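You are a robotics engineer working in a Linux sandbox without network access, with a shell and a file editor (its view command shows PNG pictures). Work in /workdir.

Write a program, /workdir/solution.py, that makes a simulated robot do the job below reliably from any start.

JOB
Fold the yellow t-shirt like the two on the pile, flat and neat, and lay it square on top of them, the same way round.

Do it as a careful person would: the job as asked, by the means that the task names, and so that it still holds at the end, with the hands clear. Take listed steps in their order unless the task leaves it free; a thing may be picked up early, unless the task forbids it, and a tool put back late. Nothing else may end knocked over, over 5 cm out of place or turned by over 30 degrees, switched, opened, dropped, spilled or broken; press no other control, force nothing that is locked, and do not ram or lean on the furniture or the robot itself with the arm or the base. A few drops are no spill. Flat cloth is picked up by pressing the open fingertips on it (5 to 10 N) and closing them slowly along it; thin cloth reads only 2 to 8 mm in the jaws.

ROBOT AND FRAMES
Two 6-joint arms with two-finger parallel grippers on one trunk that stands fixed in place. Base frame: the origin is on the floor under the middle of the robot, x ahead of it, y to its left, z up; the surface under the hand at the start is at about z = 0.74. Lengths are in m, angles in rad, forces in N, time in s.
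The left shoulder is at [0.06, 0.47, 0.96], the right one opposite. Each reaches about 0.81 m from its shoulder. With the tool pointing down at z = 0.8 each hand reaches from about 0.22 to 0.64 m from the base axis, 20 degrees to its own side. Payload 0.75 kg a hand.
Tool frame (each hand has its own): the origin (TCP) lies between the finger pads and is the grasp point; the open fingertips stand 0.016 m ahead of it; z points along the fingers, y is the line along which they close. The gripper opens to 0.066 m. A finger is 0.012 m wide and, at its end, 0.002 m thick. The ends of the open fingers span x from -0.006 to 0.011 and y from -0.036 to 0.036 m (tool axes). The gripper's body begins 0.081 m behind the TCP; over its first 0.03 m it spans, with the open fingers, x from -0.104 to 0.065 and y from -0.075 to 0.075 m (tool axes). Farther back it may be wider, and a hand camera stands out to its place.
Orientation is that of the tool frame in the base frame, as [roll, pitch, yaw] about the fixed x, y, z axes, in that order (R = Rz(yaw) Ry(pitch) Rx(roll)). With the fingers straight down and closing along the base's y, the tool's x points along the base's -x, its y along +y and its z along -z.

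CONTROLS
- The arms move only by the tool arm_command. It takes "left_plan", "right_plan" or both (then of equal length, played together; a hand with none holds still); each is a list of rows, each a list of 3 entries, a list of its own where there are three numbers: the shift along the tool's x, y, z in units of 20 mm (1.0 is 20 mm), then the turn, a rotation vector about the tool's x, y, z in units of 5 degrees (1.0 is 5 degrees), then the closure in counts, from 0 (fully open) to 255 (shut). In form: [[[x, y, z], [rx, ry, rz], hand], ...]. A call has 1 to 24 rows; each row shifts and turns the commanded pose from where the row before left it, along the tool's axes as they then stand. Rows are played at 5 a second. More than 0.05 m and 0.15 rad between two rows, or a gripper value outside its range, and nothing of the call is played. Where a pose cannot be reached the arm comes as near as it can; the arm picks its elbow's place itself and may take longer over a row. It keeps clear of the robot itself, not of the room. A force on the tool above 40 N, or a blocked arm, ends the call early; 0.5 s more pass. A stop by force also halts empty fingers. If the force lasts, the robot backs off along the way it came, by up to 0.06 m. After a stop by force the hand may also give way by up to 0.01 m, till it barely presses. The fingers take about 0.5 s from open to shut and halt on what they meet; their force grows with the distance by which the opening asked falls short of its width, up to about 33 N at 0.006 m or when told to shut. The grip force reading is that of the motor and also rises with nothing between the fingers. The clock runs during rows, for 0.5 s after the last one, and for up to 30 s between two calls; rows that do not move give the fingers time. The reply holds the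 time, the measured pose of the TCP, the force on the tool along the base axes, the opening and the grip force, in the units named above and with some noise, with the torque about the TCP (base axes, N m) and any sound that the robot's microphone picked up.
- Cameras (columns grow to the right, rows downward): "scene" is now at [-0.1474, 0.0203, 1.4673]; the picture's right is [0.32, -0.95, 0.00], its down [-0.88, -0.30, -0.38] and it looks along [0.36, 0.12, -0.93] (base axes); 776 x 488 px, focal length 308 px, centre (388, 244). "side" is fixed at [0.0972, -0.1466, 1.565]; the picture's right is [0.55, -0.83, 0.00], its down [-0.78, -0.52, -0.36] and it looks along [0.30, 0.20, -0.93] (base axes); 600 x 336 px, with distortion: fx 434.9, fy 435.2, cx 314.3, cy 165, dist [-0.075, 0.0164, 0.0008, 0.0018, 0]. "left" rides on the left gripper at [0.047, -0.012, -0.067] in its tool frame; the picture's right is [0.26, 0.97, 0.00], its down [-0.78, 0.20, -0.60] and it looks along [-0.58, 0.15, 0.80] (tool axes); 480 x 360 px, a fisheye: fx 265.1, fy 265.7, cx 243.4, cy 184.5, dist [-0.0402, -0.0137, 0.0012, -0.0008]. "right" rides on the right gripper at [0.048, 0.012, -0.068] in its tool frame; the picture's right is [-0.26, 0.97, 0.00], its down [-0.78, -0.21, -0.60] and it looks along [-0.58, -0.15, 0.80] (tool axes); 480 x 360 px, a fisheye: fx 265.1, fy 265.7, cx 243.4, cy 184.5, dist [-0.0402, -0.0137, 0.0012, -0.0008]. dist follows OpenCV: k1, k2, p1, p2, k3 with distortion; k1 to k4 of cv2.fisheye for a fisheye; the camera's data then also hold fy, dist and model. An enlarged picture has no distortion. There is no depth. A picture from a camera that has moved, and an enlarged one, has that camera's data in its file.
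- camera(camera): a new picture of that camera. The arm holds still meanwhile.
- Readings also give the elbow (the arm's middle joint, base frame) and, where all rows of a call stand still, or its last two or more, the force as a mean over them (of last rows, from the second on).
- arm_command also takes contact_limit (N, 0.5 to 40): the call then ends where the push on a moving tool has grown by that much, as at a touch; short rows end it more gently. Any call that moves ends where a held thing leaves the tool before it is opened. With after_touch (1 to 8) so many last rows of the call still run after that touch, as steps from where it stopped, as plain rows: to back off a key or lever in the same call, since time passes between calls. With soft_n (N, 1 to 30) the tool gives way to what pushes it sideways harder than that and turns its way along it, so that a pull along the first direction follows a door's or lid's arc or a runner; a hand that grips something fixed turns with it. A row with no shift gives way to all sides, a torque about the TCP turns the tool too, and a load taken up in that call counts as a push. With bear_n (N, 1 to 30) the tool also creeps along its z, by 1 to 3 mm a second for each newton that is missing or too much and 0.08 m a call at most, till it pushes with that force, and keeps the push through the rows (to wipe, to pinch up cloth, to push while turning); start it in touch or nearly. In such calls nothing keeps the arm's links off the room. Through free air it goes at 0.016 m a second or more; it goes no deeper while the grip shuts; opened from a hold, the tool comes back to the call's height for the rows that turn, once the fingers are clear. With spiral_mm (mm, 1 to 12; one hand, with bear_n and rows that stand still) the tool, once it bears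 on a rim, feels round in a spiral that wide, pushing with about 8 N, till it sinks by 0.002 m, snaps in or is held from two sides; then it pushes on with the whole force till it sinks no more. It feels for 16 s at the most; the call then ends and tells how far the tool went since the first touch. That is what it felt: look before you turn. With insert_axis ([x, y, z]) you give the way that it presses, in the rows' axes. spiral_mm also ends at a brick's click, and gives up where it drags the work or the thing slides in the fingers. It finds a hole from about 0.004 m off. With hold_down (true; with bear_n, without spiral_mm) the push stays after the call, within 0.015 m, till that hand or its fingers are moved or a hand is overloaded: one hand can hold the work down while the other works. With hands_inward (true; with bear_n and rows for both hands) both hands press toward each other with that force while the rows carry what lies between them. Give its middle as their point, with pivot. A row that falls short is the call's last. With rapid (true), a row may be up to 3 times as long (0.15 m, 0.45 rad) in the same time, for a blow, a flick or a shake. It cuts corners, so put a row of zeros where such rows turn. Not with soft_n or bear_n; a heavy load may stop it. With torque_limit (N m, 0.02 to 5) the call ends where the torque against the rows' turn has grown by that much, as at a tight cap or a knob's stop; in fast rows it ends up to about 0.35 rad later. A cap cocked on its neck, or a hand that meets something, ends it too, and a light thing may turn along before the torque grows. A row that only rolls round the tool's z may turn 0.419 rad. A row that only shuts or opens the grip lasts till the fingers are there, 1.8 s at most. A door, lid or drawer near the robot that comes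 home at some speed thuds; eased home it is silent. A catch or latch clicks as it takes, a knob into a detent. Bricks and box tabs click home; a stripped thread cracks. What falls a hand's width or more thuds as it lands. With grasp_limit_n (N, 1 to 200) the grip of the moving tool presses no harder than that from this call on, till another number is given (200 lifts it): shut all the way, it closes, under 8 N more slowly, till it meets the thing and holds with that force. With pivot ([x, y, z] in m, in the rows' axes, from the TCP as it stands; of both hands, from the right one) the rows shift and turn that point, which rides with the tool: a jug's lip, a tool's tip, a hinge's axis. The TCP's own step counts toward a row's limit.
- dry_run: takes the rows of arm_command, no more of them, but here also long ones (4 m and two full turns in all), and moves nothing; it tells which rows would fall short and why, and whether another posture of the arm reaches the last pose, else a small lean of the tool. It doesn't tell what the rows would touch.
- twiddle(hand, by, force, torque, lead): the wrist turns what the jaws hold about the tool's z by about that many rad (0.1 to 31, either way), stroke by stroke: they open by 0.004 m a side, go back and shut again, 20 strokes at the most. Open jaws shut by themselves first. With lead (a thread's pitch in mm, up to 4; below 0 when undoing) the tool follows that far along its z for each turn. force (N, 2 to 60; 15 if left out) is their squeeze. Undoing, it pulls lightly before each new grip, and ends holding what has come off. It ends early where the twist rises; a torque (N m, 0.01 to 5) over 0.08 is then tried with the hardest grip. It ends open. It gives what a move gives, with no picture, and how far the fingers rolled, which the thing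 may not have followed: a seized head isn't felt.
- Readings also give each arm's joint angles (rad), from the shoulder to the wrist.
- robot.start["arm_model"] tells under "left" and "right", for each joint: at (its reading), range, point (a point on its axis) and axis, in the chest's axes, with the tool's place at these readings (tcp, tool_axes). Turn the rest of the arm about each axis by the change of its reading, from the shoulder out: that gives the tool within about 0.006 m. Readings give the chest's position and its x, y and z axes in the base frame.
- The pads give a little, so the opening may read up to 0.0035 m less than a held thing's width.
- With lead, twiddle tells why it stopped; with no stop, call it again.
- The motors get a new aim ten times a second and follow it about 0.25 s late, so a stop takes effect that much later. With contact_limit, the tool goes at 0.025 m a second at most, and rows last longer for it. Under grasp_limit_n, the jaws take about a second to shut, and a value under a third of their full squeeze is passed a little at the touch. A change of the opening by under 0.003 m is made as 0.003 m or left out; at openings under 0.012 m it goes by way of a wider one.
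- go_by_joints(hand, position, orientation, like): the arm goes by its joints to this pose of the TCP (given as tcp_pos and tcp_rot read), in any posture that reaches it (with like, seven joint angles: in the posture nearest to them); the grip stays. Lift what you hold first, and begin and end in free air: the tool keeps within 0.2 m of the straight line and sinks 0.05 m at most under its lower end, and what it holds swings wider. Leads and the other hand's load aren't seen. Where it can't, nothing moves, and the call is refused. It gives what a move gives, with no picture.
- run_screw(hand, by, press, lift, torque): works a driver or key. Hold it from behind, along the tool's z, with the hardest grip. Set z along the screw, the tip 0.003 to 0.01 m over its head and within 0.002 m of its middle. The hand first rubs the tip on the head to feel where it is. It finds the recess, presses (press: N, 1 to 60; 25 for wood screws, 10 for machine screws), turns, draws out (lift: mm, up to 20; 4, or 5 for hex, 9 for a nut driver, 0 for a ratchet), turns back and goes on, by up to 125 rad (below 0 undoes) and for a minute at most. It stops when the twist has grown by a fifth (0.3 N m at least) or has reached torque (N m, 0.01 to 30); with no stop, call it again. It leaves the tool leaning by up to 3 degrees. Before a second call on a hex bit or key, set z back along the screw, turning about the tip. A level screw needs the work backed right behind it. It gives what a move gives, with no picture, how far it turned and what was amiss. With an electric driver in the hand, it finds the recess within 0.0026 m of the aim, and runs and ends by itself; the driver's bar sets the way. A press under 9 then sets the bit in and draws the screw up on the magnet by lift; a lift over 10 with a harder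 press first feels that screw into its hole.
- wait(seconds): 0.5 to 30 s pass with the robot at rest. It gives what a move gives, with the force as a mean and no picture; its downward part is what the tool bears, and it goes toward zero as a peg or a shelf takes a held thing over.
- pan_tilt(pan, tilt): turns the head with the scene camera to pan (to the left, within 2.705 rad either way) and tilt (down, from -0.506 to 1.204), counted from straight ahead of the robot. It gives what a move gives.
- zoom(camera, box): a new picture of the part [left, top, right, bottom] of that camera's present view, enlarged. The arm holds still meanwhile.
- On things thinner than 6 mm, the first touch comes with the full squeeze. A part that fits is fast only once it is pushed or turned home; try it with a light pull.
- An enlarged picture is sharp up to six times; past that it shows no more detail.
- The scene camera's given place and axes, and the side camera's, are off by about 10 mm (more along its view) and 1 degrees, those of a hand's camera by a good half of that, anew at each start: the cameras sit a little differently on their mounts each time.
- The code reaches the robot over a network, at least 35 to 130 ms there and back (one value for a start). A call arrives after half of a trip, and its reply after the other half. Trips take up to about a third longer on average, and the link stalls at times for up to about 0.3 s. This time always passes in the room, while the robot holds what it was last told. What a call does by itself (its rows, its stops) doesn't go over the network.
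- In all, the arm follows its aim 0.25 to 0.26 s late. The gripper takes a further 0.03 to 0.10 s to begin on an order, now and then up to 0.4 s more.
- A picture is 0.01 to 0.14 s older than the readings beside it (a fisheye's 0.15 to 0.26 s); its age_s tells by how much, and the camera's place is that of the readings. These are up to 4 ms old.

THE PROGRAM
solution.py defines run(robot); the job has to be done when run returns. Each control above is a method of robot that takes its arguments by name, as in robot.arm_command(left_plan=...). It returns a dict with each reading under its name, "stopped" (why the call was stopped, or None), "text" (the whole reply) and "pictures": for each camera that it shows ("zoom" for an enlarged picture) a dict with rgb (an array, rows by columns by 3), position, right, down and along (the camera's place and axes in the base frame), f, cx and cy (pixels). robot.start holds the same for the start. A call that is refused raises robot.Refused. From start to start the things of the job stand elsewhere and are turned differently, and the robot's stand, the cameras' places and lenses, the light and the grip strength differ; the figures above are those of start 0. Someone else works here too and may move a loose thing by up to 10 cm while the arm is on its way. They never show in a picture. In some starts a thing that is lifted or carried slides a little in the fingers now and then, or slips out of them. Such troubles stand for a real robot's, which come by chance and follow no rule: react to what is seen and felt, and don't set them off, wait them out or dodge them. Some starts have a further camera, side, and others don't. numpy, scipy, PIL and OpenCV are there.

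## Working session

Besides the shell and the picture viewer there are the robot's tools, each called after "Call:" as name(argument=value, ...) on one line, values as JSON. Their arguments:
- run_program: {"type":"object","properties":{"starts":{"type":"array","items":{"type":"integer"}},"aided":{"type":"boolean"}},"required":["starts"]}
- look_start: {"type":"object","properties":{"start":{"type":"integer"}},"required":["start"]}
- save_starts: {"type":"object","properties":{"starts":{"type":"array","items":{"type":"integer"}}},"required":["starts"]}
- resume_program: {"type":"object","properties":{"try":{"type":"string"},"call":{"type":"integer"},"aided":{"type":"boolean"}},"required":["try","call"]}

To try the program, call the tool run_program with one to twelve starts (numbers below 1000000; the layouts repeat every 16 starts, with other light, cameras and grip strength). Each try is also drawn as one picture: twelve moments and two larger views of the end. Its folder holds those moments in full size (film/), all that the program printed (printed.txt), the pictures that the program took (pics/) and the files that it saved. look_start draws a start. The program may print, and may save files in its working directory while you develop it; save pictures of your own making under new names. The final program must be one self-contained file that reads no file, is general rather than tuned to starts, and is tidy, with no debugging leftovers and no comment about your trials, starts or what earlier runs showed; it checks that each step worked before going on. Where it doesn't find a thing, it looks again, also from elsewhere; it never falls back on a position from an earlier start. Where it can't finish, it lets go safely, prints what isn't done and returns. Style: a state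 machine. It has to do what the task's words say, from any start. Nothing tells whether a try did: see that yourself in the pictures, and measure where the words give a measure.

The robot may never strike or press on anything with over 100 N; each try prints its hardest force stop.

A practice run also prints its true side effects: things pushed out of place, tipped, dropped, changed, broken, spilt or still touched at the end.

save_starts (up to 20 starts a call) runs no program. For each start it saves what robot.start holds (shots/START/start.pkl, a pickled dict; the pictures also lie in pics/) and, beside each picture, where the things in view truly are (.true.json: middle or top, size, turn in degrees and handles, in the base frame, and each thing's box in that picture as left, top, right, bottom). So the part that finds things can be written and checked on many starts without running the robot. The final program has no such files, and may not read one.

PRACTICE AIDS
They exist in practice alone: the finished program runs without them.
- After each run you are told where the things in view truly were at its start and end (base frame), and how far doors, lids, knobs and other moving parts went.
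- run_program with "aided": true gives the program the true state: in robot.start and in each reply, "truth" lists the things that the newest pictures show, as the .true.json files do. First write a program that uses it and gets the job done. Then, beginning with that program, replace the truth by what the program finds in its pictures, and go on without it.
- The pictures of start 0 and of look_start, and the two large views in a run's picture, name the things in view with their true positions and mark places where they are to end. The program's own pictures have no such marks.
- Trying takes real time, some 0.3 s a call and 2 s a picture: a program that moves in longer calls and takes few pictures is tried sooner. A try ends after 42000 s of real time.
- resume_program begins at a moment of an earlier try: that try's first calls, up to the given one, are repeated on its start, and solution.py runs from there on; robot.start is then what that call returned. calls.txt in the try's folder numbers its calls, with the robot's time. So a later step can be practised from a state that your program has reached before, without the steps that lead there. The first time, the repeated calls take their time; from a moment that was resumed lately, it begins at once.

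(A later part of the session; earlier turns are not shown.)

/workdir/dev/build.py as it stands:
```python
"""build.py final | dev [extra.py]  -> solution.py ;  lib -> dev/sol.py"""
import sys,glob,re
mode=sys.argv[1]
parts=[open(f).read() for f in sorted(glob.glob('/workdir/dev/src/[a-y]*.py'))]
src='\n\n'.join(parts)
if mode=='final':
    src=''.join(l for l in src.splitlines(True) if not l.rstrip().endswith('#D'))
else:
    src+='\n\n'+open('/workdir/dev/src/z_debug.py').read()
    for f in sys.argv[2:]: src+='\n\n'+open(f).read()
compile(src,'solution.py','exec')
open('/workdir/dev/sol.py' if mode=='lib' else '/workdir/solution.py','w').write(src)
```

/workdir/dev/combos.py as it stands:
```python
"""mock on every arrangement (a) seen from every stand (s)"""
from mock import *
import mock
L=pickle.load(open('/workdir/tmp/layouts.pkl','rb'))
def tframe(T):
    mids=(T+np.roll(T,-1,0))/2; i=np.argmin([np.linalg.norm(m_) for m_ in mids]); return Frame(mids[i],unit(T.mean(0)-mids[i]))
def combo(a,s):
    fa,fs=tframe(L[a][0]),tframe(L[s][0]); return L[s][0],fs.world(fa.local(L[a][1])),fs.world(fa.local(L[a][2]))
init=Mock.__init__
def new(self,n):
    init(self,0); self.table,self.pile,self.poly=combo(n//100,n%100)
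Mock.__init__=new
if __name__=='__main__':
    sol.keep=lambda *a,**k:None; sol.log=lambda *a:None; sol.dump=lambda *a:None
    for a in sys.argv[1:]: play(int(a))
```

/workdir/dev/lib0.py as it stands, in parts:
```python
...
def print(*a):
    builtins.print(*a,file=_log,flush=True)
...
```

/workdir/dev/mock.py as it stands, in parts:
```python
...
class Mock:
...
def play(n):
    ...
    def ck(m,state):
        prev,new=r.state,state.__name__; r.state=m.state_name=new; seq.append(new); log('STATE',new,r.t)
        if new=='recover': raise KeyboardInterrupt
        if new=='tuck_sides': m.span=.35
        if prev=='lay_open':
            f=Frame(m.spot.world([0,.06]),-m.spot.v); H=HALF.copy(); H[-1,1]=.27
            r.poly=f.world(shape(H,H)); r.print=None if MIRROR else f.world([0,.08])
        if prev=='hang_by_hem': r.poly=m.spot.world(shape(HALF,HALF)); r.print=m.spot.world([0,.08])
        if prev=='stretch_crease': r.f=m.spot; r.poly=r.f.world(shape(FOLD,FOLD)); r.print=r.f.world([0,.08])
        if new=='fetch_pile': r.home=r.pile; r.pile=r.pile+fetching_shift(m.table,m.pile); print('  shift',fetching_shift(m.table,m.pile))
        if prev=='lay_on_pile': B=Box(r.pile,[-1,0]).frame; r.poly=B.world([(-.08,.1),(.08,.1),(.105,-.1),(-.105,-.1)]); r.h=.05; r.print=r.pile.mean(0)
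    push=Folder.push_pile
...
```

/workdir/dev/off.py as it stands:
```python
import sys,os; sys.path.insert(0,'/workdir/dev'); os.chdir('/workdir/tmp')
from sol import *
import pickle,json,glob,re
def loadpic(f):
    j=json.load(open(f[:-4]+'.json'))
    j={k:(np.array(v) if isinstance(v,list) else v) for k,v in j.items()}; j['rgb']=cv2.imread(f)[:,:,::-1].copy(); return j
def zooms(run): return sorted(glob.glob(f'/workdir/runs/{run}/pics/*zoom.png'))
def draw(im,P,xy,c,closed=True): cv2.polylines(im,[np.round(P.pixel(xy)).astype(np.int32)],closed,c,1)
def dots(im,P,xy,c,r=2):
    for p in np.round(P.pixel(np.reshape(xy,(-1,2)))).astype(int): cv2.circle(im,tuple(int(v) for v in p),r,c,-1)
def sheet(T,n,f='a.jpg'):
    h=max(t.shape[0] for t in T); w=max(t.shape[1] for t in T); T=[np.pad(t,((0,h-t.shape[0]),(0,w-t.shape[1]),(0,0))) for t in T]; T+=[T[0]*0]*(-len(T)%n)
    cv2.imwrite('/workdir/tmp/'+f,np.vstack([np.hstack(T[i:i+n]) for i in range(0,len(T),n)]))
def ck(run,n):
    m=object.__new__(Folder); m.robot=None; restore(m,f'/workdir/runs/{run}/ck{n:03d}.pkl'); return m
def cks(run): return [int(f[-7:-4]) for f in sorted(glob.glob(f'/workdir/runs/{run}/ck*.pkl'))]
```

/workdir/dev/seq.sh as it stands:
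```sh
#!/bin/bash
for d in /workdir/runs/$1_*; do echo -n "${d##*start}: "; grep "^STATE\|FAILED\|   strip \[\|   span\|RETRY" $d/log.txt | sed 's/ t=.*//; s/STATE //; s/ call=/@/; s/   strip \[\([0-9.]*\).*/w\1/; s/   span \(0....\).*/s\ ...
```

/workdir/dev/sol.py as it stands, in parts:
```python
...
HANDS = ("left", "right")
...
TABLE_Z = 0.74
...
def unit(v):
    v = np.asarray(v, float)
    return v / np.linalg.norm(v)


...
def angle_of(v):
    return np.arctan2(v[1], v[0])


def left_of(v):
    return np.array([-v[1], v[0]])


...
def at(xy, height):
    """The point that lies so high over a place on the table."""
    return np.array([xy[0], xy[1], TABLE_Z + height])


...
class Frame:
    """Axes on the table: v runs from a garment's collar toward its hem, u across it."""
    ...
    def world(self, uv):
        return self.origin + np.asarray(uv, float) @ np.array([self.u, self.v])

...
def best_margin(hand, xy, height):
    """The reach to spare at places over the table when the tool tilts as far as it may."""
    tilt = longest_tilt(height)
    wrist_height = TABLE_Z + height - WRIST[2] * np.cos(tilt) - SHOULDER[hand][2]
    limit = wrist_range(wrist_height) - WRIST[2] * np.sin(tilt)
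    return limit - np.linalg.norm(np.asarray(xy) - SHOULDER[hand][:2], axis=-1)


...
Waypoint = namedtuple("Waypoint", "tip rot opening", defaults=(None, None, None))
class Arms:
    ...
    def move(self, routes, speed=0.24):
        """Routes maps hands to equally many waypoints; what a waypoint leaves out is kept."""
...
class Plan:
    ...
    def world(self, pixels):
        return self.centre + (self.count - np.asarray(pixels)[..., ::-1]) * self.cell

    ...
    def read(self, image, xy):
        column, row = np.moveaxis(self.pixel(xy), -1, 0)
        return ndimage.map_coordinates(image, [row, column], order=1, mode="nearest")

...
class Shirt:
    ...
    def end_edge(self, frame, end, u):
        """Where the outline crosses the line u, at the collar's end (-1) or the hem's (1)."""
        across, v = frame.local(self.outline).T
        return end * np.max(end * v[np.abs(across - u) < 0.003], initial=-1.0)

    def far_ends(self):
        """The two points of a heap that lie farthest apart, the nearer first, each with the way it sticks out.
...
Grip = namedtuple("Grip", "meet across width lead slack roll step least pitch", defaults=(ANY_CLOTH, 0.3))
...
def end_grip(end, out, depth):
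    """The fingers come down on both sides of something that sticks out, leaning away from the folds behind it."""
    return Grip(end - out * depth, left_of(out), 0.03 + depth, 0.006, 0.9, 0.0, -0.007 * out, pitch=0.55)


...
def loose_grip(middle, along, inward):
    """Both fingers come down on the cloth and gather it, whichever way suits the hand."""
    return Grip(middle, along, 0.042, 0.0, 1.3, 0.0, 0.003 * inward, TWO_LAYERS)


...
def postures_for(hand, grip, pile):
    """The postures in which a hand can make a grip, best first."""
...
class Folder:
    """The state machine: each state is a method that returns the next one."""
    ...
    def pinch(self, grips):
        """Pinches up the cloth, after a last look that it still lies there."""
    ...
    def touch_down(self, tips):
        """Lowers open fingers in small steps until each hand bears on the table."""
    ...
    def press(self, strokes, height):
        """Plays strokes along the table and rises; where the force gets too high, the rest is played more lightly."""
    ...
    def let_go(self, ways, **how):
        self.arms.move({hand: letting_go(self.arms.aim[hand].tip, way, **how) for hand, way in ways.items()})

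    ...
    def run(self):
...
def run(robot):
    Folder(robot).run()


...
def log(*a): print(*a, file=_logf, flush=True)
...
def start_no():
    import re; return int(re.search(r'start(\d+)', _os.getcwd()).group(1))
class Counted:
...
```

```bash
cd /workdir/dev; python3 - <<'EOF'
s=open('mock.py').read()
s=s.replace("        if new=='tuck_sides': m.span=.35\n","        if new=='tuck_sides': m.span=.35\n        if prev=='draw_off_pile': r.poly=r.poly+.05*unit(r.poly.mean(0)-r.pile.mean(0))\n")
s=s.replace("r.poly=B.world([(-.08,.1),(.08,.1),(.105,-.1),(-.105,-.1)])","r.poly=B.world([(-.09,.1),(.09,.1),(.095,-.1),(-.095,-.1)])")
open('mock.py','w').write(s)
EOF
A=""; for s in 0 1 2; do for a in $(seq 0 15); do A="$A $((a*100+s))"; done; done
B=""; for s in 6 7 10; do for a in $(seq 0 15); do B="$B $((a*100+s))"; done; done
(OMP_NUM_THREADS=1 python3 combos.py $A > ../tmp/c1.txt 2>&1 &  OMP_NUM_THREADS=1 python3 combos.py $B > ../tmp/c2.txt 2>&1; wait); cat ../tmp/c1.txt ../tmp/c2.txt | grep -v "lies folded" | sed 's/np.float64//g; s/lay_op assess hang_b stretc tuck_s check_/../; s/take_s lay_on flatte check_ finish/../' | cut -c1-220
```

```text
0 t=143 reach 0.0001 gap -0.001 assess choose open_h spread .. .. {} [0.65 0.11] [-1.  0.]
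  shift [-0.019  0.067]
100 t=152 reach 0.0000 gap -0.001 .. fetch_ check_ .. return finish {('pile', 'return_pile', 'right'): (0.012)} [0.65 0.11] [-1.  0.]
  shift [-0.02   0.067]
200 t=152 reach 0.0000 gap -0.001 .. fetch_ check_ .. return finish {('pile', 'return_pile', 'right'): (0.012)} [0.65 0.11] [-1.  0.]
300 t=130 reach 0.0000 gap -0.001 .. .. {} [0.65 0.11] [-1.  0.]
  shift [0.002 0.045]
400 t=151 reach 0.0000 gap -0.001 .. fetch_ check_ .. return finish {('pile', 'open_heap', 'right'): (0.004), ('pile', 'return_pile', 'right'): (0.004)} [0.65 0.11] [-1.  0.]
  shift [0.001 0.05 ]
500 t=151 reach 0.0000 gap -0.001 .. fetch_ check_ .. return finish {('pile', 'return_pile', 'right'): (0.009)} [0.65 0.11] [-1.  0.]
  shift [0.034 0.146]
600 t=157 reach 0.0000 gap -0.001 .. fetch_ check_ .. return finish {('pile', 'return_pile', 'right'): (0.012)} [0.65 0.11] [-1.  0.]
  shift [0.009 0.095]
700 t=152 reach 0.0000 gap -0.001 .. fetch_ check_ .. return finish {('pile', 'return_pile', 'right'): (0.012)} [0.65 0.11] [-1.  0.]
  shift [0.041 0.118]
800 t=156 reach 0.0000 gap -0.005 .. fetch_ check_ .. return finish {('pile', 'return_pile', 'right'): (0.012)} [0.65 0.14] [-1.  0.]
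900 t=130 reach 0.0000 gap -0.001 .. .. {('pile', 'open_heap', 'right'): (0.004)} [0.65 0.11] [-1.  0.]
  shift [-0.008  0.075]
1000 t=151 reach 0.0000 gap -0.001 .. fetch_ check_ .. return finish {('pile', 'return_pile', 'right'): (0.012)} [0.65 0.11] [-1.  0.]
  shift [0.016 0.073]
1100 t=151 reach 0.0000 gap -0.001 .. fetch_ check_ .. return finish {('pile', 'return_pile', 'right'): (0.012)} [0.65 0.11] [-1.  0.]
  shift [-0.009  0.059]
1200 t=151 reach 0.0000 gap -0.001 .. fetch_ check_ .. return finish {('pile', 'return_pile', 'right'): (0.012)} [0.65 0.11] [-1.  0.]
1300 t=129 reach 0.0001 gap -0.001 .. .. {} [0.65 0.11] [-1.  0.]
1400 t=144 reach 0.0000 gap -0.001 assess choose open_h spread .. .. {('pile', 'open_heap', 'right'): (0.004)} [0.65 0.11] [-1.  0.]
  shift [-0.004  0.035]
1500 t=151 reach 0.0001 gap -0.001 .. fetch_ check_ .. return finish {('pile', 'open_heap', 'right'): (0.004)} [0.65 0.11] [-1.  0.]
  shift [0.009 0.069]
Not done: the folded shirt does not lie square on the pile.
1 t=163 reach 0.0000 gap -0.001 assess choose open_h spread .. fetch_ check_ .. return finish {('pile', 'return_pile', 'right'): (0.012)} [0.66 0.07] [-1.  0.]
  shift [-0.031  0.111]
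101 t=153 reach 0.0001 gap -0.001 .. fetch_ check_ .. return finish {('pile', 'return_pile', 'right'): (0.012)} [0.65 0.06] [-1.  0.]
  shift [-0.034  0.11 ]
201 t=153 reach 0.0001 gap -0.001 .. fetch_ check_ .. return finish {('pile', 'return_pile', 'right'): (0.012)} [0.65 0.06] [-1.  0.]
  shift [-0.01   0.054]
301 t=148 reach 0.0000 gap -0.001 .. fetch_ check_ .. return finish {('pile', 'return_pile', 'right'): (0.012)} [0.65 0.06] [-1.  0.]
  shift [0.003 0.1  ]
401 t=151 reach 0.0001 gap -0.001 .. fetch_ check_ .. return finish {('pile', 'open_heap', 'right'): (0.004), ('pile', 'return_pile', 'right'): (0.012)} [0.65 0.07] [-1.  0.]
  shift [0.003 0.105]
501 t=152 reach 0.0000 gap -0.001 .. fetch_ check_ .. return finish {('pile', 'return_pile', 'right'): (0.012)} [0.65 0.06] [-1.  0.]
  shift [0.049 0.214]
601 t=163 reach 0.0000 gap -0.006 .. fetch_ check_ .. return finish {('pile', 'return_pile', 'right'): (0.01)} [0.65 0.15] [-1.  0.]
  shift [0.014 0.149]
701 t=154 reach 0.0000 gap -0.001 .. fetch_ check_ .. return finish {('pile', 'return_pile', 'right'): (0.012)} [0.65 0.08] [-1.  0.]
tuck_sides failed: the right hand would touch the robot's deck
801 t=58 reach 0.0000 gap 0.030 lay_op assess hang_b stretc tuck_s recove {} [0.63 0.19] [-1.  0.]
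  shift [-0.014  0.064]
901 t=150 reach 0.0000 gap -0.001 .. fetch_ check_ .. return finish {('pile', 'open_heap', 'right'): (0.004), ('pile', 'return_pile', 'right'): (0.012)} [0.65 0.06] [-1.  0.]
  shift [-0.014  0.119]
1001 t=152 reach 0.0001 gap -0.001 .. fetch_ check_ .. return finish {('pile', 'return_pile', 'right'): (0.012)} [0.65 0.06] [-1.  0.]
  shift [0.029 0.132]
1101 t=151 reach 0.0000 gap -0.001 .. fetch_ check_ .. return finish {('pile', 'return_pile', 'right'): (0.012)} [0.65 0.07] [-1.  0.]
  shift [-0.015  0.109]
1201 t=153 reach 0.0000 gap -0.001 .. fetch_ check_ .. return finish {('pile', 'return_pile', 'right'): (0.012)} [0.65 0.06] [-1.  0.]
  shift [-0.009  0.029]
1301 t=148 reach 0.0001 gap -0.001 .. fetch_ check_ .. return finish {} [0.65 0.06] [-1.  0.]
  shift [-0.012  0.074]
1401 t=168 reach 0.0001 gap -0.003 assess choose open_h spread .. fetch_ check_ .. return finish {('pile', 'open_heap', 'right'): (0.004), ('pile', 'return_pile', 'right'): (0.012)} [0.66 0.12] [-1.  0.]
  shift [-0.01   0.084]
1501 t=152 reach 0.0001 gap -0.001 .. fetch_ check_ .. return finish {('pile', 'open_heap', 'right'): (0.004), ('pile', 'return_pile', 'right'): (0.012)} [0.65 0.07] [-1.  0.]
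open_heap failed: the shirt lies out of reach
2 t=32 reach 0.0912 gap 0.110 assess choose open_h draw_i recove {} [0. 0.] [1. 0.]
102 t=134 reach 0.0000 gap -0.006 .. .. {} [0.68 0.12] [-1.  0.]
202 t=134 reach 0.0000 gap -0.006 .. .. {} [0.68 0.12] [-1.  0.]
302 t=129 reach 0.0001 gap -0.005 .. .. {} [0.68 0.12] [-1.  0.]
open_heap failed: the shirt lies out of reach
402 t=20 reach 0.0683 gap 0.110 recove {} [0. 0.] [1. 0.]
open_heap failed: the shirt lies out of reach
502 t=21 reach 0.0683 gap 0.110 recove {} [0. 0.] [1. 0.]
open_heap failed: the shirt lies out of reach
602 t=20 reach 0.0366 gap 0.110 recove {} [0. 0.] [1. 0.]
702 t=130 reach 0.0000 gap -0.005 .. .. {} [0.68 0.12] [-1.  0.]
open_heap failed: the shirt lies out of reach
802 t=20 reach 0.0683 gap 0.110 recove {} [0. 0.] [1. 0.]
902 t=129 reach 0.0000 gap -0.005 .. .. {('pile', 'open_heap', 'right'): (0.004)} [0.68 0.12] [-1.  0.]
1002 t=131 reach 0.0000 gap -0.005 .. .. {} [0.68 0.12] [-1.  0.]
1102 t=130 reach 0.0000 gap -0.005 .. .. {} [0.68 0.12] [-1.  0.]
1202 t=132 reach 0.0000 gap -0.005 .. .. {} [0.68 0.12] [-1.  0.]
1302 t=129 reach 0.0001 gap -0.005 .. .. {} [0.68 0.12] [-1.  0.]
open_heap failed: the shirt lies out of reach
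1402 t=34 reach 0.0573 gap 0.110 assess choose open_h draw_i recove {} [0. 0.] [1. 0.]
open_heap failed: the shirt lies out of reach
1502 t=20 reach 0.0573 gap 0.110 recove {} [0. 0.] [1. 0.]
Not done: the folded shirt does not lie square on the pile.
6 t=142 reach 0.0002 gap -0.003 assess choose open_h spread .. .. {} [0.65 0.12] [-1.  0.]
106 t=130 reach 0.0000 gap -0.001 .. .. {} [0.65 0.11] [-1.  0.]
206 t=130 reach 0.0000 gap -0.001 .. .. {} [0.65 0.11] [-1.  0.]
306 t=128 reach 0.0001 gap -0.001 .. .. {} [0.65 0.11] [-1.  0.]
406 t=129 reach 0.0000 gap -0.001 .. .. {('pile', 'open_heap', 'right'): (0.004)} [0.65 0.11] [-1.  0.]
open_heap failed: the shirt lies out of reach
506 t=19 reach 0.0912 gap 0.110 recove {} [0. 0.] [1. 0.]
606 t=129 reach 0.0001 gap -0.001 .. .. {} [0.65 0.11] [-1.  0.]
706 t=129 reach 0.0001 gap -0.001 .. .. {} [0.65 0.11] [-1.  0.]
806 t=130 reach 0.0000 gap -0.003 .. .. {} [0.66 0.12] [-1.  0.]
906 t=128 reach 0.0000 gap -0.001 .. .. {('pile', 'open_heap', 'right'): (0.004)} [0.65 0.11] [-1.  0.]
1006 t=129 reach 0.0000 gap -0.001 .. .. {} [0.65 0.11] [-1.  0.]
1106 t=130 reach 0.0001 gap -0.001 .. .. {} [0.65 0.11] [-1.  0.]
1206 t=128 reach 0.0000 gap -0.001 .. .. {} [0.65 0.11] [-1.  0.]
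1306 t=128 reach 0.0001 gap -0.001 .. .. {} [0.65 0.11] [-1.  0.]
open_heap failed: the shirt lies out of reach
1406 t=33 reach 0.0912 gap 0.110 assess choose open_h draw_i recove {} [0. 0.] [1. 0.]
1506 t=129 reach 0.0000 gap -0.003 .. .. {('pile', 'open_heap', 'right'): (0.004)} [0.65 0.13] [-1.  0.]
  shift [0.024 0.199]
Not done: the folded shirt does not lie square on the pile.
7 t=167 reach 0.0001 gap -0.001 assess choose open_h spread .. fetch_ check_ .. return finish {('pile', 'return_pile', 'right'): (0.011)} [0.65 0.06] [-1.  0.]
  shift [-0.058  0.202]
107 t=156 reach 0.0000 gap -0.001 .. fetch_ check_ .. return finish {('pile', 'return_pile', 'right'): (0.012)} [0.65 0.06] [-1.  0.]
  shift [-0.065  0.2  ]
207 t=156 reach 0.0002 gap -0.001 .. fetch_ check_ .. return finish {('pile', 'return_pile', 'right'): (0.012)} [0.65 0.06] [-1.  0.]
  shift [-0.034  0.167]
307 t=154 reach 0.0000 gap -0.001 .. fetch_ check_ .. return finish {('pile', 'return_pile', 'right'): (0.012)} [0.65 0.06] [-1.  0.]
  shift [0.004 0.21 ]
407 t=155 reach 0.0000 gap -0.001 .. fetch_ check_ .. return finish {('pile', 'open_heap', 'right'): (0.004), ('pile', 'return_pile', 'right'): (0.011)} [0.65 0.06] [-1.  0.]
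  shift [0.004 0.22 ]
507 t=155 reach 0.0000 gap -0.001 .. fetch_ check_ .. return finish {('pile', 'return_pile', 'right'): (0.011)} [0.65 0.06] [-1.  0.]
  shift [0.06  0.284]
  shift [0.016 0.073]
take_strip failed: the shirt lies out of reach
607 t=100 reach 0.0000 gap 0.023 .. fetch_ check_ fetch_ check_ take_s draw_i recove {} [0.68 0.08] [-1.    0.09]
  shift [0.021 0.269]
707 t=159 reach 0.0000 gap -0.001 .. fetch_ check_ .. return finish {('pile', 'return_pile', 'right'): (0.01)} [0.66 0.07] [-1.  0.]
  shift [0.089 0.266]
  shift [0.046 0.132]
check_strip failed: the pile is not in view
807 t=93 reach 0.0001 gap 0.022 .. fetch_ check_ fetch_ check_ recove {} [0.64 0.09] [-1.    0.09]
  shift [-0.036  0.171]
907 t=154 reach 0.0001 gap -0.001 .. fetch_ check_ .. return finish {('pile', 'open_heap', 'right'): (0.004), ('pile', 'return_pile', 'right'): (0.012)} [0.65 0.06] [-1.  0.]
  shift [-0.027  0.223]
1007 t=157 reach 0.0000 gap -0.001 .. fetch_ check_ .. return finish {('pile', 'return_pile', 'right'): (0.012)} [0.65 0.06] [-1.  0.]
  shift [0.058 0.274]
1107 t=159 reach 0.0001 gap -0.001 .. fetch_ check_ .. return finish {('pile', 'return_pile', 'right'): (0.01)} [0.67 0.08] [-1.  0.]
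  shift [-0.034  0.212]
1207 t=156 reach 0.0002 gap -0.001 .. fetch_ check_ .. return finish {('pile', 'return_pile', 'right'): (0.012)} [0.65 0.06] [-1.  0.]
  shift [-0.034  0.105]
lay_on_pile failed: the left hand would touch the robot's deck
1307 t=114 reach 0.0001 gap -0.001 .. fetch_ check_ take_s lay_on recove {} [ 0.65 -0.06] [-1.  0.]
  shift [-0.03   0.172]
1407 t=170 reach 0.0002 gap -0.001 assess choose open_h spread .. fetch_ check_ .. return finish {('pile', 'open_heap', 'right'): (0.004), ('pile', 'return_pile', 'right'): (0.012)} [0.65 0.06] [-1.  0.]
  shift [-0.024  0.183]
1507 t=154 reach 0.0000 gap -0.001 .. fetch_ check_ .. return finish {('pile', 'open_heap', 'right'): (0.004), ('pile', 'return_pile', 'right'): (0.012)} [0.65 0.06] [-1.  0.]
check_strip failed: the pile is not in view
10 t=83 reach 0.0001 gap 0.011 assess choose open_h spread .. recove {('pile', 'open_heap', 'right'): (0.004)} [0.59 0.02] [-0.71 -0.71]
Not done: the pile cannot be slid to where both hands reach it, so the shirt is not on it.
110 t=14 reach 0.0323 gap 0.081  {} [0. 0.] [1. 0.]
Not done: the pile cannot be slid to where both hands reach it, so the shirt is not on it.
210 t=14 reach 0.0323 gap 0.081  {} [0. 0.] [1. 0.]
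  shift [0.137 0.172]
check_strip failed: the pile is not in view
310 t=77 reach 0.0001 gap 0.021 .. fetch_ check_ recove {} [0.61 0.07] [-0.71 -0.71]
  shift [-0.03   0.034]
take_strip failed: the shirt lies out of reach
410 t=86 reach 0.0001 gap 0.021 .. fetch_ check_ take_s draw_i recove {('pile', 'open_heap', 'right'): (0.004)} [0.68 0.1 ] [-0.82 -0.57]
open_heap failed: the shirt lies out of reach
510 t=24 reach 0.0013 gap 0.081 recove {} [0. 0.] [1. 0.]
  shift [-0.026  0.043]
lay_on_pile failed: the left hand would touch the robot's deck
610 t=117 reach 0.0000 gap -0.006 .. fetch_ check_ take_s lay_on recove {} [0.64 0.07] [-0.77 -0.64]
  shift [-0.03  0.04]
lay_on_pile failed: the left hand would touch the robot's deck
710 t=116 reach 0.0000 gap -0.006 .. fetch_ check_ take_s lay_on recove {} [0.66 0.07] [-0.82 -0.57]
check_strip failed: the pile is not in view
810 t=70 reach 0.0000 gap 0.018 .. recove {} [0.61 0.02] [-0.64 -0.77]
check_strip failed: the pile is not in view
910 t=67 reach 0.0001 gap 0.010 .. recove {} [0.55 0.01] [-0.64 -0.77]
Not done: the pile cannot be slid to where both hands reach it, so the shirt is not on it.
1010 t=13 reach 0.0482 gap 0.081  {} [0. 0.] [1. 0.]
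open_heap failed: the shirt lies out of reach
1110 t=23 reach 0.0323 gap 0.081 recove {} [0. 0.] [1. 0.]
Not done: the pile cannot be slid to where both hands reach it, so the shirt is not on it.
1210 t=14 reach 0.0323 gap 0.081  {} [0. 0.] [1. 0.]
  shift [0.045 0.078]
check_strip failed: the pile is not in view
1310 t=74 reach 0.0001 gap 0.023 .. fetch_ check_ recove {} [0.64 0.07] [-0.77 -0.64]
Not done: the pile cannot be slid to where both hands reach it, so the shirt is not on it.
1410 t=12 reach 0.0216 gap 0.110  {} [0. 0.] [1. 0.]
Not done: the pile cannot be slid to where both hands reach it, so the shirt is not on it.
1510 t=12 reach 0.0357 gap 0.110  {} [0. 0.] [1. 0.]
```

```bash
cd /workdir/dev; cat > reach_heap.py <<'EOF'
from combos import *
sol.keep=lambda *a,**k:None; sol.log=lambda *a:None; sol.dump=lambda *a:None
def upto(n,name):
    r=Mock(n); r.state=None; box=[]
    def ck(m,state):
        r.state=m.state_name=state.__name__
        if state.__name__==name: box.append(m); raise KeyboardInterrupt
    sol.checkpoint=ck
    try: Folder(Counted(r)).run()
    except KeyboardInterrupt: pass
    return box[0]
if __name__=='__main__':
  for n in map(int,sys.argv[1:]):
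    m=upto(n,'open_heap'); ends=m.shirt.far_ends()
    G=[end_grip(e,o,d) for (e,o),d in zip(ends,(.01,.015))]
    print(n,[(e.round(3),round(np.degrees(angle_of(o)))) for e,o in ends],[[len(postures_for(h,g,m.pile)) for h in HANDS] for g in G],[[round(best_margin(h,g.meet,0),3) for h in HANDS] for g in G])
EOF
python3 reach_heap.py 2 402 502 602 802 1402 1502 506 1406 202 606 | sed 's/np.float64//g'
```

```text
2 [(array([0.388, 0.147]), 101), (array([ 0.507, -0.046]), -78)] [[63, 7], [15, 1]] [[(0.263), (0.039)], [(0.061), (0.106)]]
402 [(array([0.429, 0.214]), 92), (array([ 0.511, -0.004]), -87)] [[70, 0], [23, 0]] [[(0.276), (-0.038)], [(0.088), (0.072)]]
502 [(array([0.428, 0.212]), 124), (array([0.602, 0.051]), -65)] [[63, 0], [17, 0]] [[(0.272), (-0.04)], [(0.059), (-0.026)]]
602 [(array([0.403, 0.167]), 120), (array([0.583, 0.015]), -69)] [[63, 0], [14, 0]] [[(0.264), (0.012)], [(0.051), (0.012)]]
802 [(array([0.366, 0.225]), 109), (array([0.511, 0.047]), -68)] [[63, 0], [54, 0]] [[(0.33), (-0.021)], [(0.126), (0.038)]]
1402 [(array([0.474, 0.182]), 89), (array([ 0.553, -0.031]), -75)] [[63, 0], [1, 0]] [[(0.22), (-0.033)], [(0.04), (0.064)]]
1502 [(array([0.463, 0.22 ]), 86), (array([ 0.503, -0.002]), -96)] [[63, 0], [22, 0]] [[(0.252), (-0.059)], [(0.093), (0.074)]]
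506 [(array([0.366, 0.211]), 123), (array([0.539, 0.05 ]), -65)] [[63, 0], [40, 0]] [[(0.32), (-0.011)], [(0.107), (0.018)]]
1406 [(array([0.412, 0.18 ]), 86), (array([ 0.491, -0.033]), -73)] [[63, 0], [8, 0]] [[(0.269), (0.0)], [(0.082), (0.11)]]
202 [(array([0.435, 0.25 ]), 90), (array([0.525, 0.024]), -91)] [[63, 0], [25, 7]] [[(0.291), (-0.072)], [(0.096), (0.041)]]
606 [(array([0.339, 0.167]), 119), (array([0.519, 0.013]), -70)] [[63, 6], [34, 7]] [[(0.309), (0.041)], [(0.097), (0.057)]]
```

```bash
cd /workdir/dev; cat > x_slide.py <<'EOF'
KIND={2:'pinch',18:'press',34:'sweep',5:'pinch',21:'press',37:'sweep'}
def slide_test(m):
    kind=KIND[start_no()]; d=np.array([-0.09,0.0]); way=unit(d)
    ends=m.shirt.far_ends(); mid=(ends[0][0]+ends[1][0])/2; hand='left'
    log('   SLIDE',kind,ends,mid,m.shirt.centre)
    if kind=='pinch':
        m.pinch({hand:loose_grip(mid,left_of(way),way)})
        m.arms.move({hand:[Waypoint(at(mid+d,0.025))]},0.1)
        m.let_go({hand:way})
    elif kind=='press':
        g=Grip(mid,left_of(way),0.06,0,1.3,0,0*way); p=postures_for(hand,g,m.pile)[0]
        m.arms.move({hand:[Waypoint(at(mid,0.11),p.rot,0.06),Waypoint(at(mid,0.045))]})
        m.touch_down({hand:at(mid,0.0)})
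        level=m.arms.aim[hand].tip[2]-TABLE_Z
        m.press({hand:[Waypoint(at(mid+d*s,level)) for s in np.linspace(0.15,1.1,7)]},0.1)
    else:
        f=Frame(mid,way); back=m.shirt.end_edge(f,-1,0.0); a=f.world([0,back-0.005]); log('   back',back)
        g=Grip(a,left_of(way),0.066,0,0.9,0,0*way); p=postures_for(hand,g,m.pile)[0]
        m.arms.move({hand:[Waypoint(at(a,0.11),p.rot,0.066),Waypoint(at(a,0.03)),Waypoint(at(a,0.008))]})
        m.arms.move({hand:[Waypoint(at(a+d+0.04*way,0.008))]},0.1)
        m.arms.move({hand:[Waypoint(at(a+d+0.02*way,0.1))]})
    return m.assess
_checkpoint=checkpoint
def checkpoint(m,state):
    _checkpoint(m,state)
    if state.__name__ in('hang_by_crease','hang_by_hem','hang_by_ends') or m.arms.reading['time_s']>70: raise KeyboardInterrupt
_choose=Folder.choose_opening
def choose_opening(m):
    if not getattr(m,'slid',0):
        m.slid=1; return slide_test(m)
    return _choose(m)
Folder.choose_opening=choose_opening
def run(robot):
    try: Folder(Counted(robot)).run()
    except BaseException:
        import traceback; log(traceback.format_exc()[-900:])
EOF
cat x_par.py; python3 build.py dev x_par.py x_slide.py
```

```text
(no output)
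```

Call:
run_program(starts=[2,18,34,5,21,37], aided=true)

```text
start 2: the program ran to its end; ended at 66 s after 48 calls; force stops 0; side effects: none; picture: runs/078_start2/film.png
truly, at the start (base frame, m): yellow t-shirt middle [0.468, 0.116, 0.763], its own corners (two of the hem, then the upper outer ends) [[0.377, 0.11, 0.742], [0.437, 0.041, 0.755], [0.509, 0.02, 0.752], [0.449, 0.222, 0.741]], the middle of its top edge [0.568, 0.066, 0.755], 24% lying open; folded blue t-shirt middle [0.538, -0.18, 0.77], turned -74.0 degrees; folded red t-shirt middle [0.541, -0.17, 0.75], turned -77.0 degrees
truly, at the end (base frame, m): yellow t-shirt middle [0.498, 0.179, 0.748], its own corners (two of the hem, then the upper outer ends) [[0.328, 0.311, 0.742], [0.366, 0.025, 0.751], [0.512, -0.017, 0.748], [0.505, 0.379, 0.746]], the middle of its top edge [0.624, 0.178, 0.742], 69% lying open

start 18: the program ran to its end; ended at 49 s after 40 calls; force stops 0; side effects: none; picture: runs/078_start18/film.png
truly, at the start (base frame, m): yellow t-shirt middle [0.468, 0.116, 0.763], its own corners (two of the hem, then the upper outer ends) [[0.377, 0.11, 0.742], [0.437, 0.041, 0.755], [0.509, 0.02, 0.752], [0.449, 0.222, 0.741]], the middle of its top edge [0.568, 0.065, 0.755], 24% lying open; folded blue t-shirt middle [0.538, -0.18, 0.77], turned -74.0 degrees; folded red t-shirt middle [0.541, -0.17, 0.75], turned -77.0 degrees
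truly, at the end (base frame, m): yellow t-shirt middle [0.508, 0.172, 0.747], its own corners (two of the hem, then the upper outer ends) [[0.325, 0.303, 0.742], [0.363, 0.012, 0.749], [0.542, -0.025, 0.756], [0.507, 0.375, 0.754]], the middle of its top edge [0.643, 0.179, 0.742], 75% lying open

start 34: the program ran to its end; ended at 49 s after 39 calls; force stops 0; side effects: none; picture: runs/078_start34/film.png
truly, at the start (base frame, m): yellow t-shirt middle [0.468, 0.116, 0.763], its own corners (two of the hem, then the upper outer ends) [[0.377, 0.11, 0.742], [0.437, 0.041, 0.755], [0.509, 0.02, 0.752], [0.449, 0.222, 0.741]], the middle of its top edge [0.568, 0.066, 0.755], 24% lying open; folded blue t-shirt middle [0.538, -0.18, 0.77], turned -74.0 degrees; folded red t-shirt middle [0.541, -0.17, 0.75], turned -77.0 degrees
truly, at the end (base frame, m): yellow t-shirt middle [0.519, 0.187, 0.75], its own corners (two of the hem, then the upper outer ends) [[0.364, 0.328, 0.742], [0.388, 0.035, 0.749], [0.542, -0.016, 0.741], [0.512, 0.382, 0.741]], the middle of its top edge [0.593, 0.175, 0.742], 63% lying open

start 5: the program ran to its end; ended at 51 s after 42 calls; force stops 0; side effects: none; picture: runs/078_start5/film.png
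truly, at the start (base frame, m): yellow t-shirt middle [0.442, 0.005, 0.763], its own corners (two of the hem, then the upper outer ends) [[0.364, -0.043, 0.742], [0.45, -0.075, 0.755], [0.523, -0.06, 0.751], [0.375, 0.089, 0.741]], the middle of its top edge [0.554, 0.009, 0.755], 24% lying open; folded blue t-shirt middle [0.397, -0.277, 0.77], turned -92.0 degrees; folded red t-shirt middle [0.403, -0.272, 0.75], turned -94.0 degrees
truly, at the end (base frame, m): yellow t-shirt middle [0.477, 0.165, 0.747], its own corners (two of the hem, then the upper outer ends) [[0.313, 0.326, 0.742], [0.294, 0.037, 0.744], [0.494, -0.028, 0.755], [0.506, 0.363, 0.76]], the middle of its top edge [0.607, 0.145, 0.761], 76% lying open; folded blue t-shirt middle [0.397, -0.277, 0.77], turned -92.0 degrees; folded red t-shirt middle [0.403, -0.272, 0.75], turned -94.0 degrees

start 21: the program ran to its end; ended at 46 s after 39 calls; force stops 0; side effects: none; picture: runs/078_start21/film.png
truly, at the start (base frame, m): yellow t-shirt middle [0.442, 0.005, 0.763], its own corners (two of the hem, then the upper outer ends) [[0.364, -0.043, 0.742], [0.45, -0.075, 0.755], [0.523, -0.06, 0.751], [0.375, 0.089, 0.741]], the middle of its top edge [0.554, 0.009, 0.755], 24% lying open; folded blue t-shirt middle [0.397, -0.277, 0.77], turned -92.0 degrees; folded red t-shirt middle [0.403, -0.272, 0.75], turned -94.0 degrees
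truly, at the end (base frame, m): yellow t-shirt middle [0.494, 0.029, 0.746], its own corners (two of the hem, then the upper outer ends) [[0.347, 0.191, 0.742], [0.323, -0.101, 0.744], [0.53, -0.189, 0.751], [0.525, 0.23, 0.754]], the middle of its top edge [0.636, 0.019, 0.742], 79% lying open; folded blue t-shirt middle [0.382, -0.293, 0.77], turned -91.0 degrees; folded red t-shirt middle [0.393, -0.285, 0.75], turned -96.0 degrees

start 37: the program ran to its end; ended at 47 s after 39 calls; force stops 0; side effects: none; picture: runs/078_start37/film.png
truly, at the start (base frame, m): yellow t-shirt middle [0.442, 0.005, 0.763], its own corners (two of the hem, then the upper outer ends) [[0.364, -0.043, 0.742], [0.45, -0.075, 0.755], [0.523, -0.06, 0.751], [0.375, 0.089, 0.741]], the middle of its top edge [0.554, 0.009, 0.755], 24% lying open; folded blue t-shirt middle [0.397, -0.277, 0.77], turned -92.0 degrees; folded red t-shirt middle [0.403, -0.272, 0.75], turned -94.0 degrees
truly, at the end (base frame, m): yellow t-shirt middle [0.473, 0.159, 0.746], its own corners (two of the hem, then the upper outer ends) [[0.298, 0.312, 0.742], [0.299, 0.027, 0.746], [0.5, -0.038, 0.749], [0.507, 0.363, 0.756]], the middle of its top edge [0.622, 0.152, 0.752], 80% lying open; folded blue t-shirt middle [0.397, -0.277, 0.77], turned -92.0 degrees; folded red t-shirt middle [0.403, -0.272, 0.75], turned -94.0 degrees
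```

```bash
cd /workdir; cat dev/vs.py; dev/seq.sh 078; python3 dev/vs.py 5 300 078_start2:all 078_start18:all 078_start34:all 078_start5:all 078_start21:all 078_start37:all; ls runs/078_start2/v*
```

```text
"""vs.py cols size RUN_startN:i,j,k ... -> tmp/a.jpg (from the vNN jpgs)"""
import cv2,numpy as np,glob,sys
n,S=int(sys.argv[1]),int(sys.argv[2]); T=[]
for a in sys.argv[3:]:
    r,ix=a.split(':'); fs=sorted(glob.glob(f'/workdir/runs/{r}/v[0-9]*.jpg'))
    sel=[f for f in fs if ix=='all' or any(k in f.split('/')[-1] for k in ix.split(',') if not k.isdigit()) or str(int(f.split('/')[-1][1:3])) in ix.split(',')]
    for f in sel:
        im=cv2.imread(f); k=S/max(im.shape); im=cv2.resize(im,None,fx=k,fy=k,interpolation=cv2.INTER_AREA)[:S,:S]; im=np.pad(im,((0,S-im.shape[0]),(0,S-im.shape[1]),(0,0)))
        cv2.putText(im,r[:4]+r[9:]+' '+f.split('/')[-1][1:-4],(3,14),0,.45,(255,0,0),1); T.append(im)
T+=[T[0]*0]*(-len(T)%n)
cv2.imwrite('/workdir/tmp/a.jpg',np.vstack([np.hstack(T[i:i+n]) for i in range(0,len(T),n)]))
18: assess@8 assess@16 open_heap@20 spread@26 s0.387 lay_open@34 assess@36 hang_by_crease@40 
2: assess@8 assess@19 open_heap@23 R['left'] spread@34 s0.387 lay_open@42 assess@44 hang_by_crease@48 
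21: assess@8 assess@15 open_heap@19 spread@25 s0.388 lay_open@33 assess@35 hang_by_crease@39 
34: assess@8 assess@15 open_heap@19 spread@25 s0.387 lay_open@33 assess@35 hang_by_ends@39 
37: assess@8 assess@15 open_heap@19 spread@25 s0.386 lay_open@33 assess@35 hang_by_ends@39 
5: assess@8 assess@18 open_heap@22 spread@28 s0.385 lay_open@36 assess@38 hang_by_ends@42 
runs/078_start2/v00_assess.jpg
runs/078_start2/v01_assess.jpg
runs/078_start2/v02_hang.jpg
runs/078_start2/v03_assess.jpg
```

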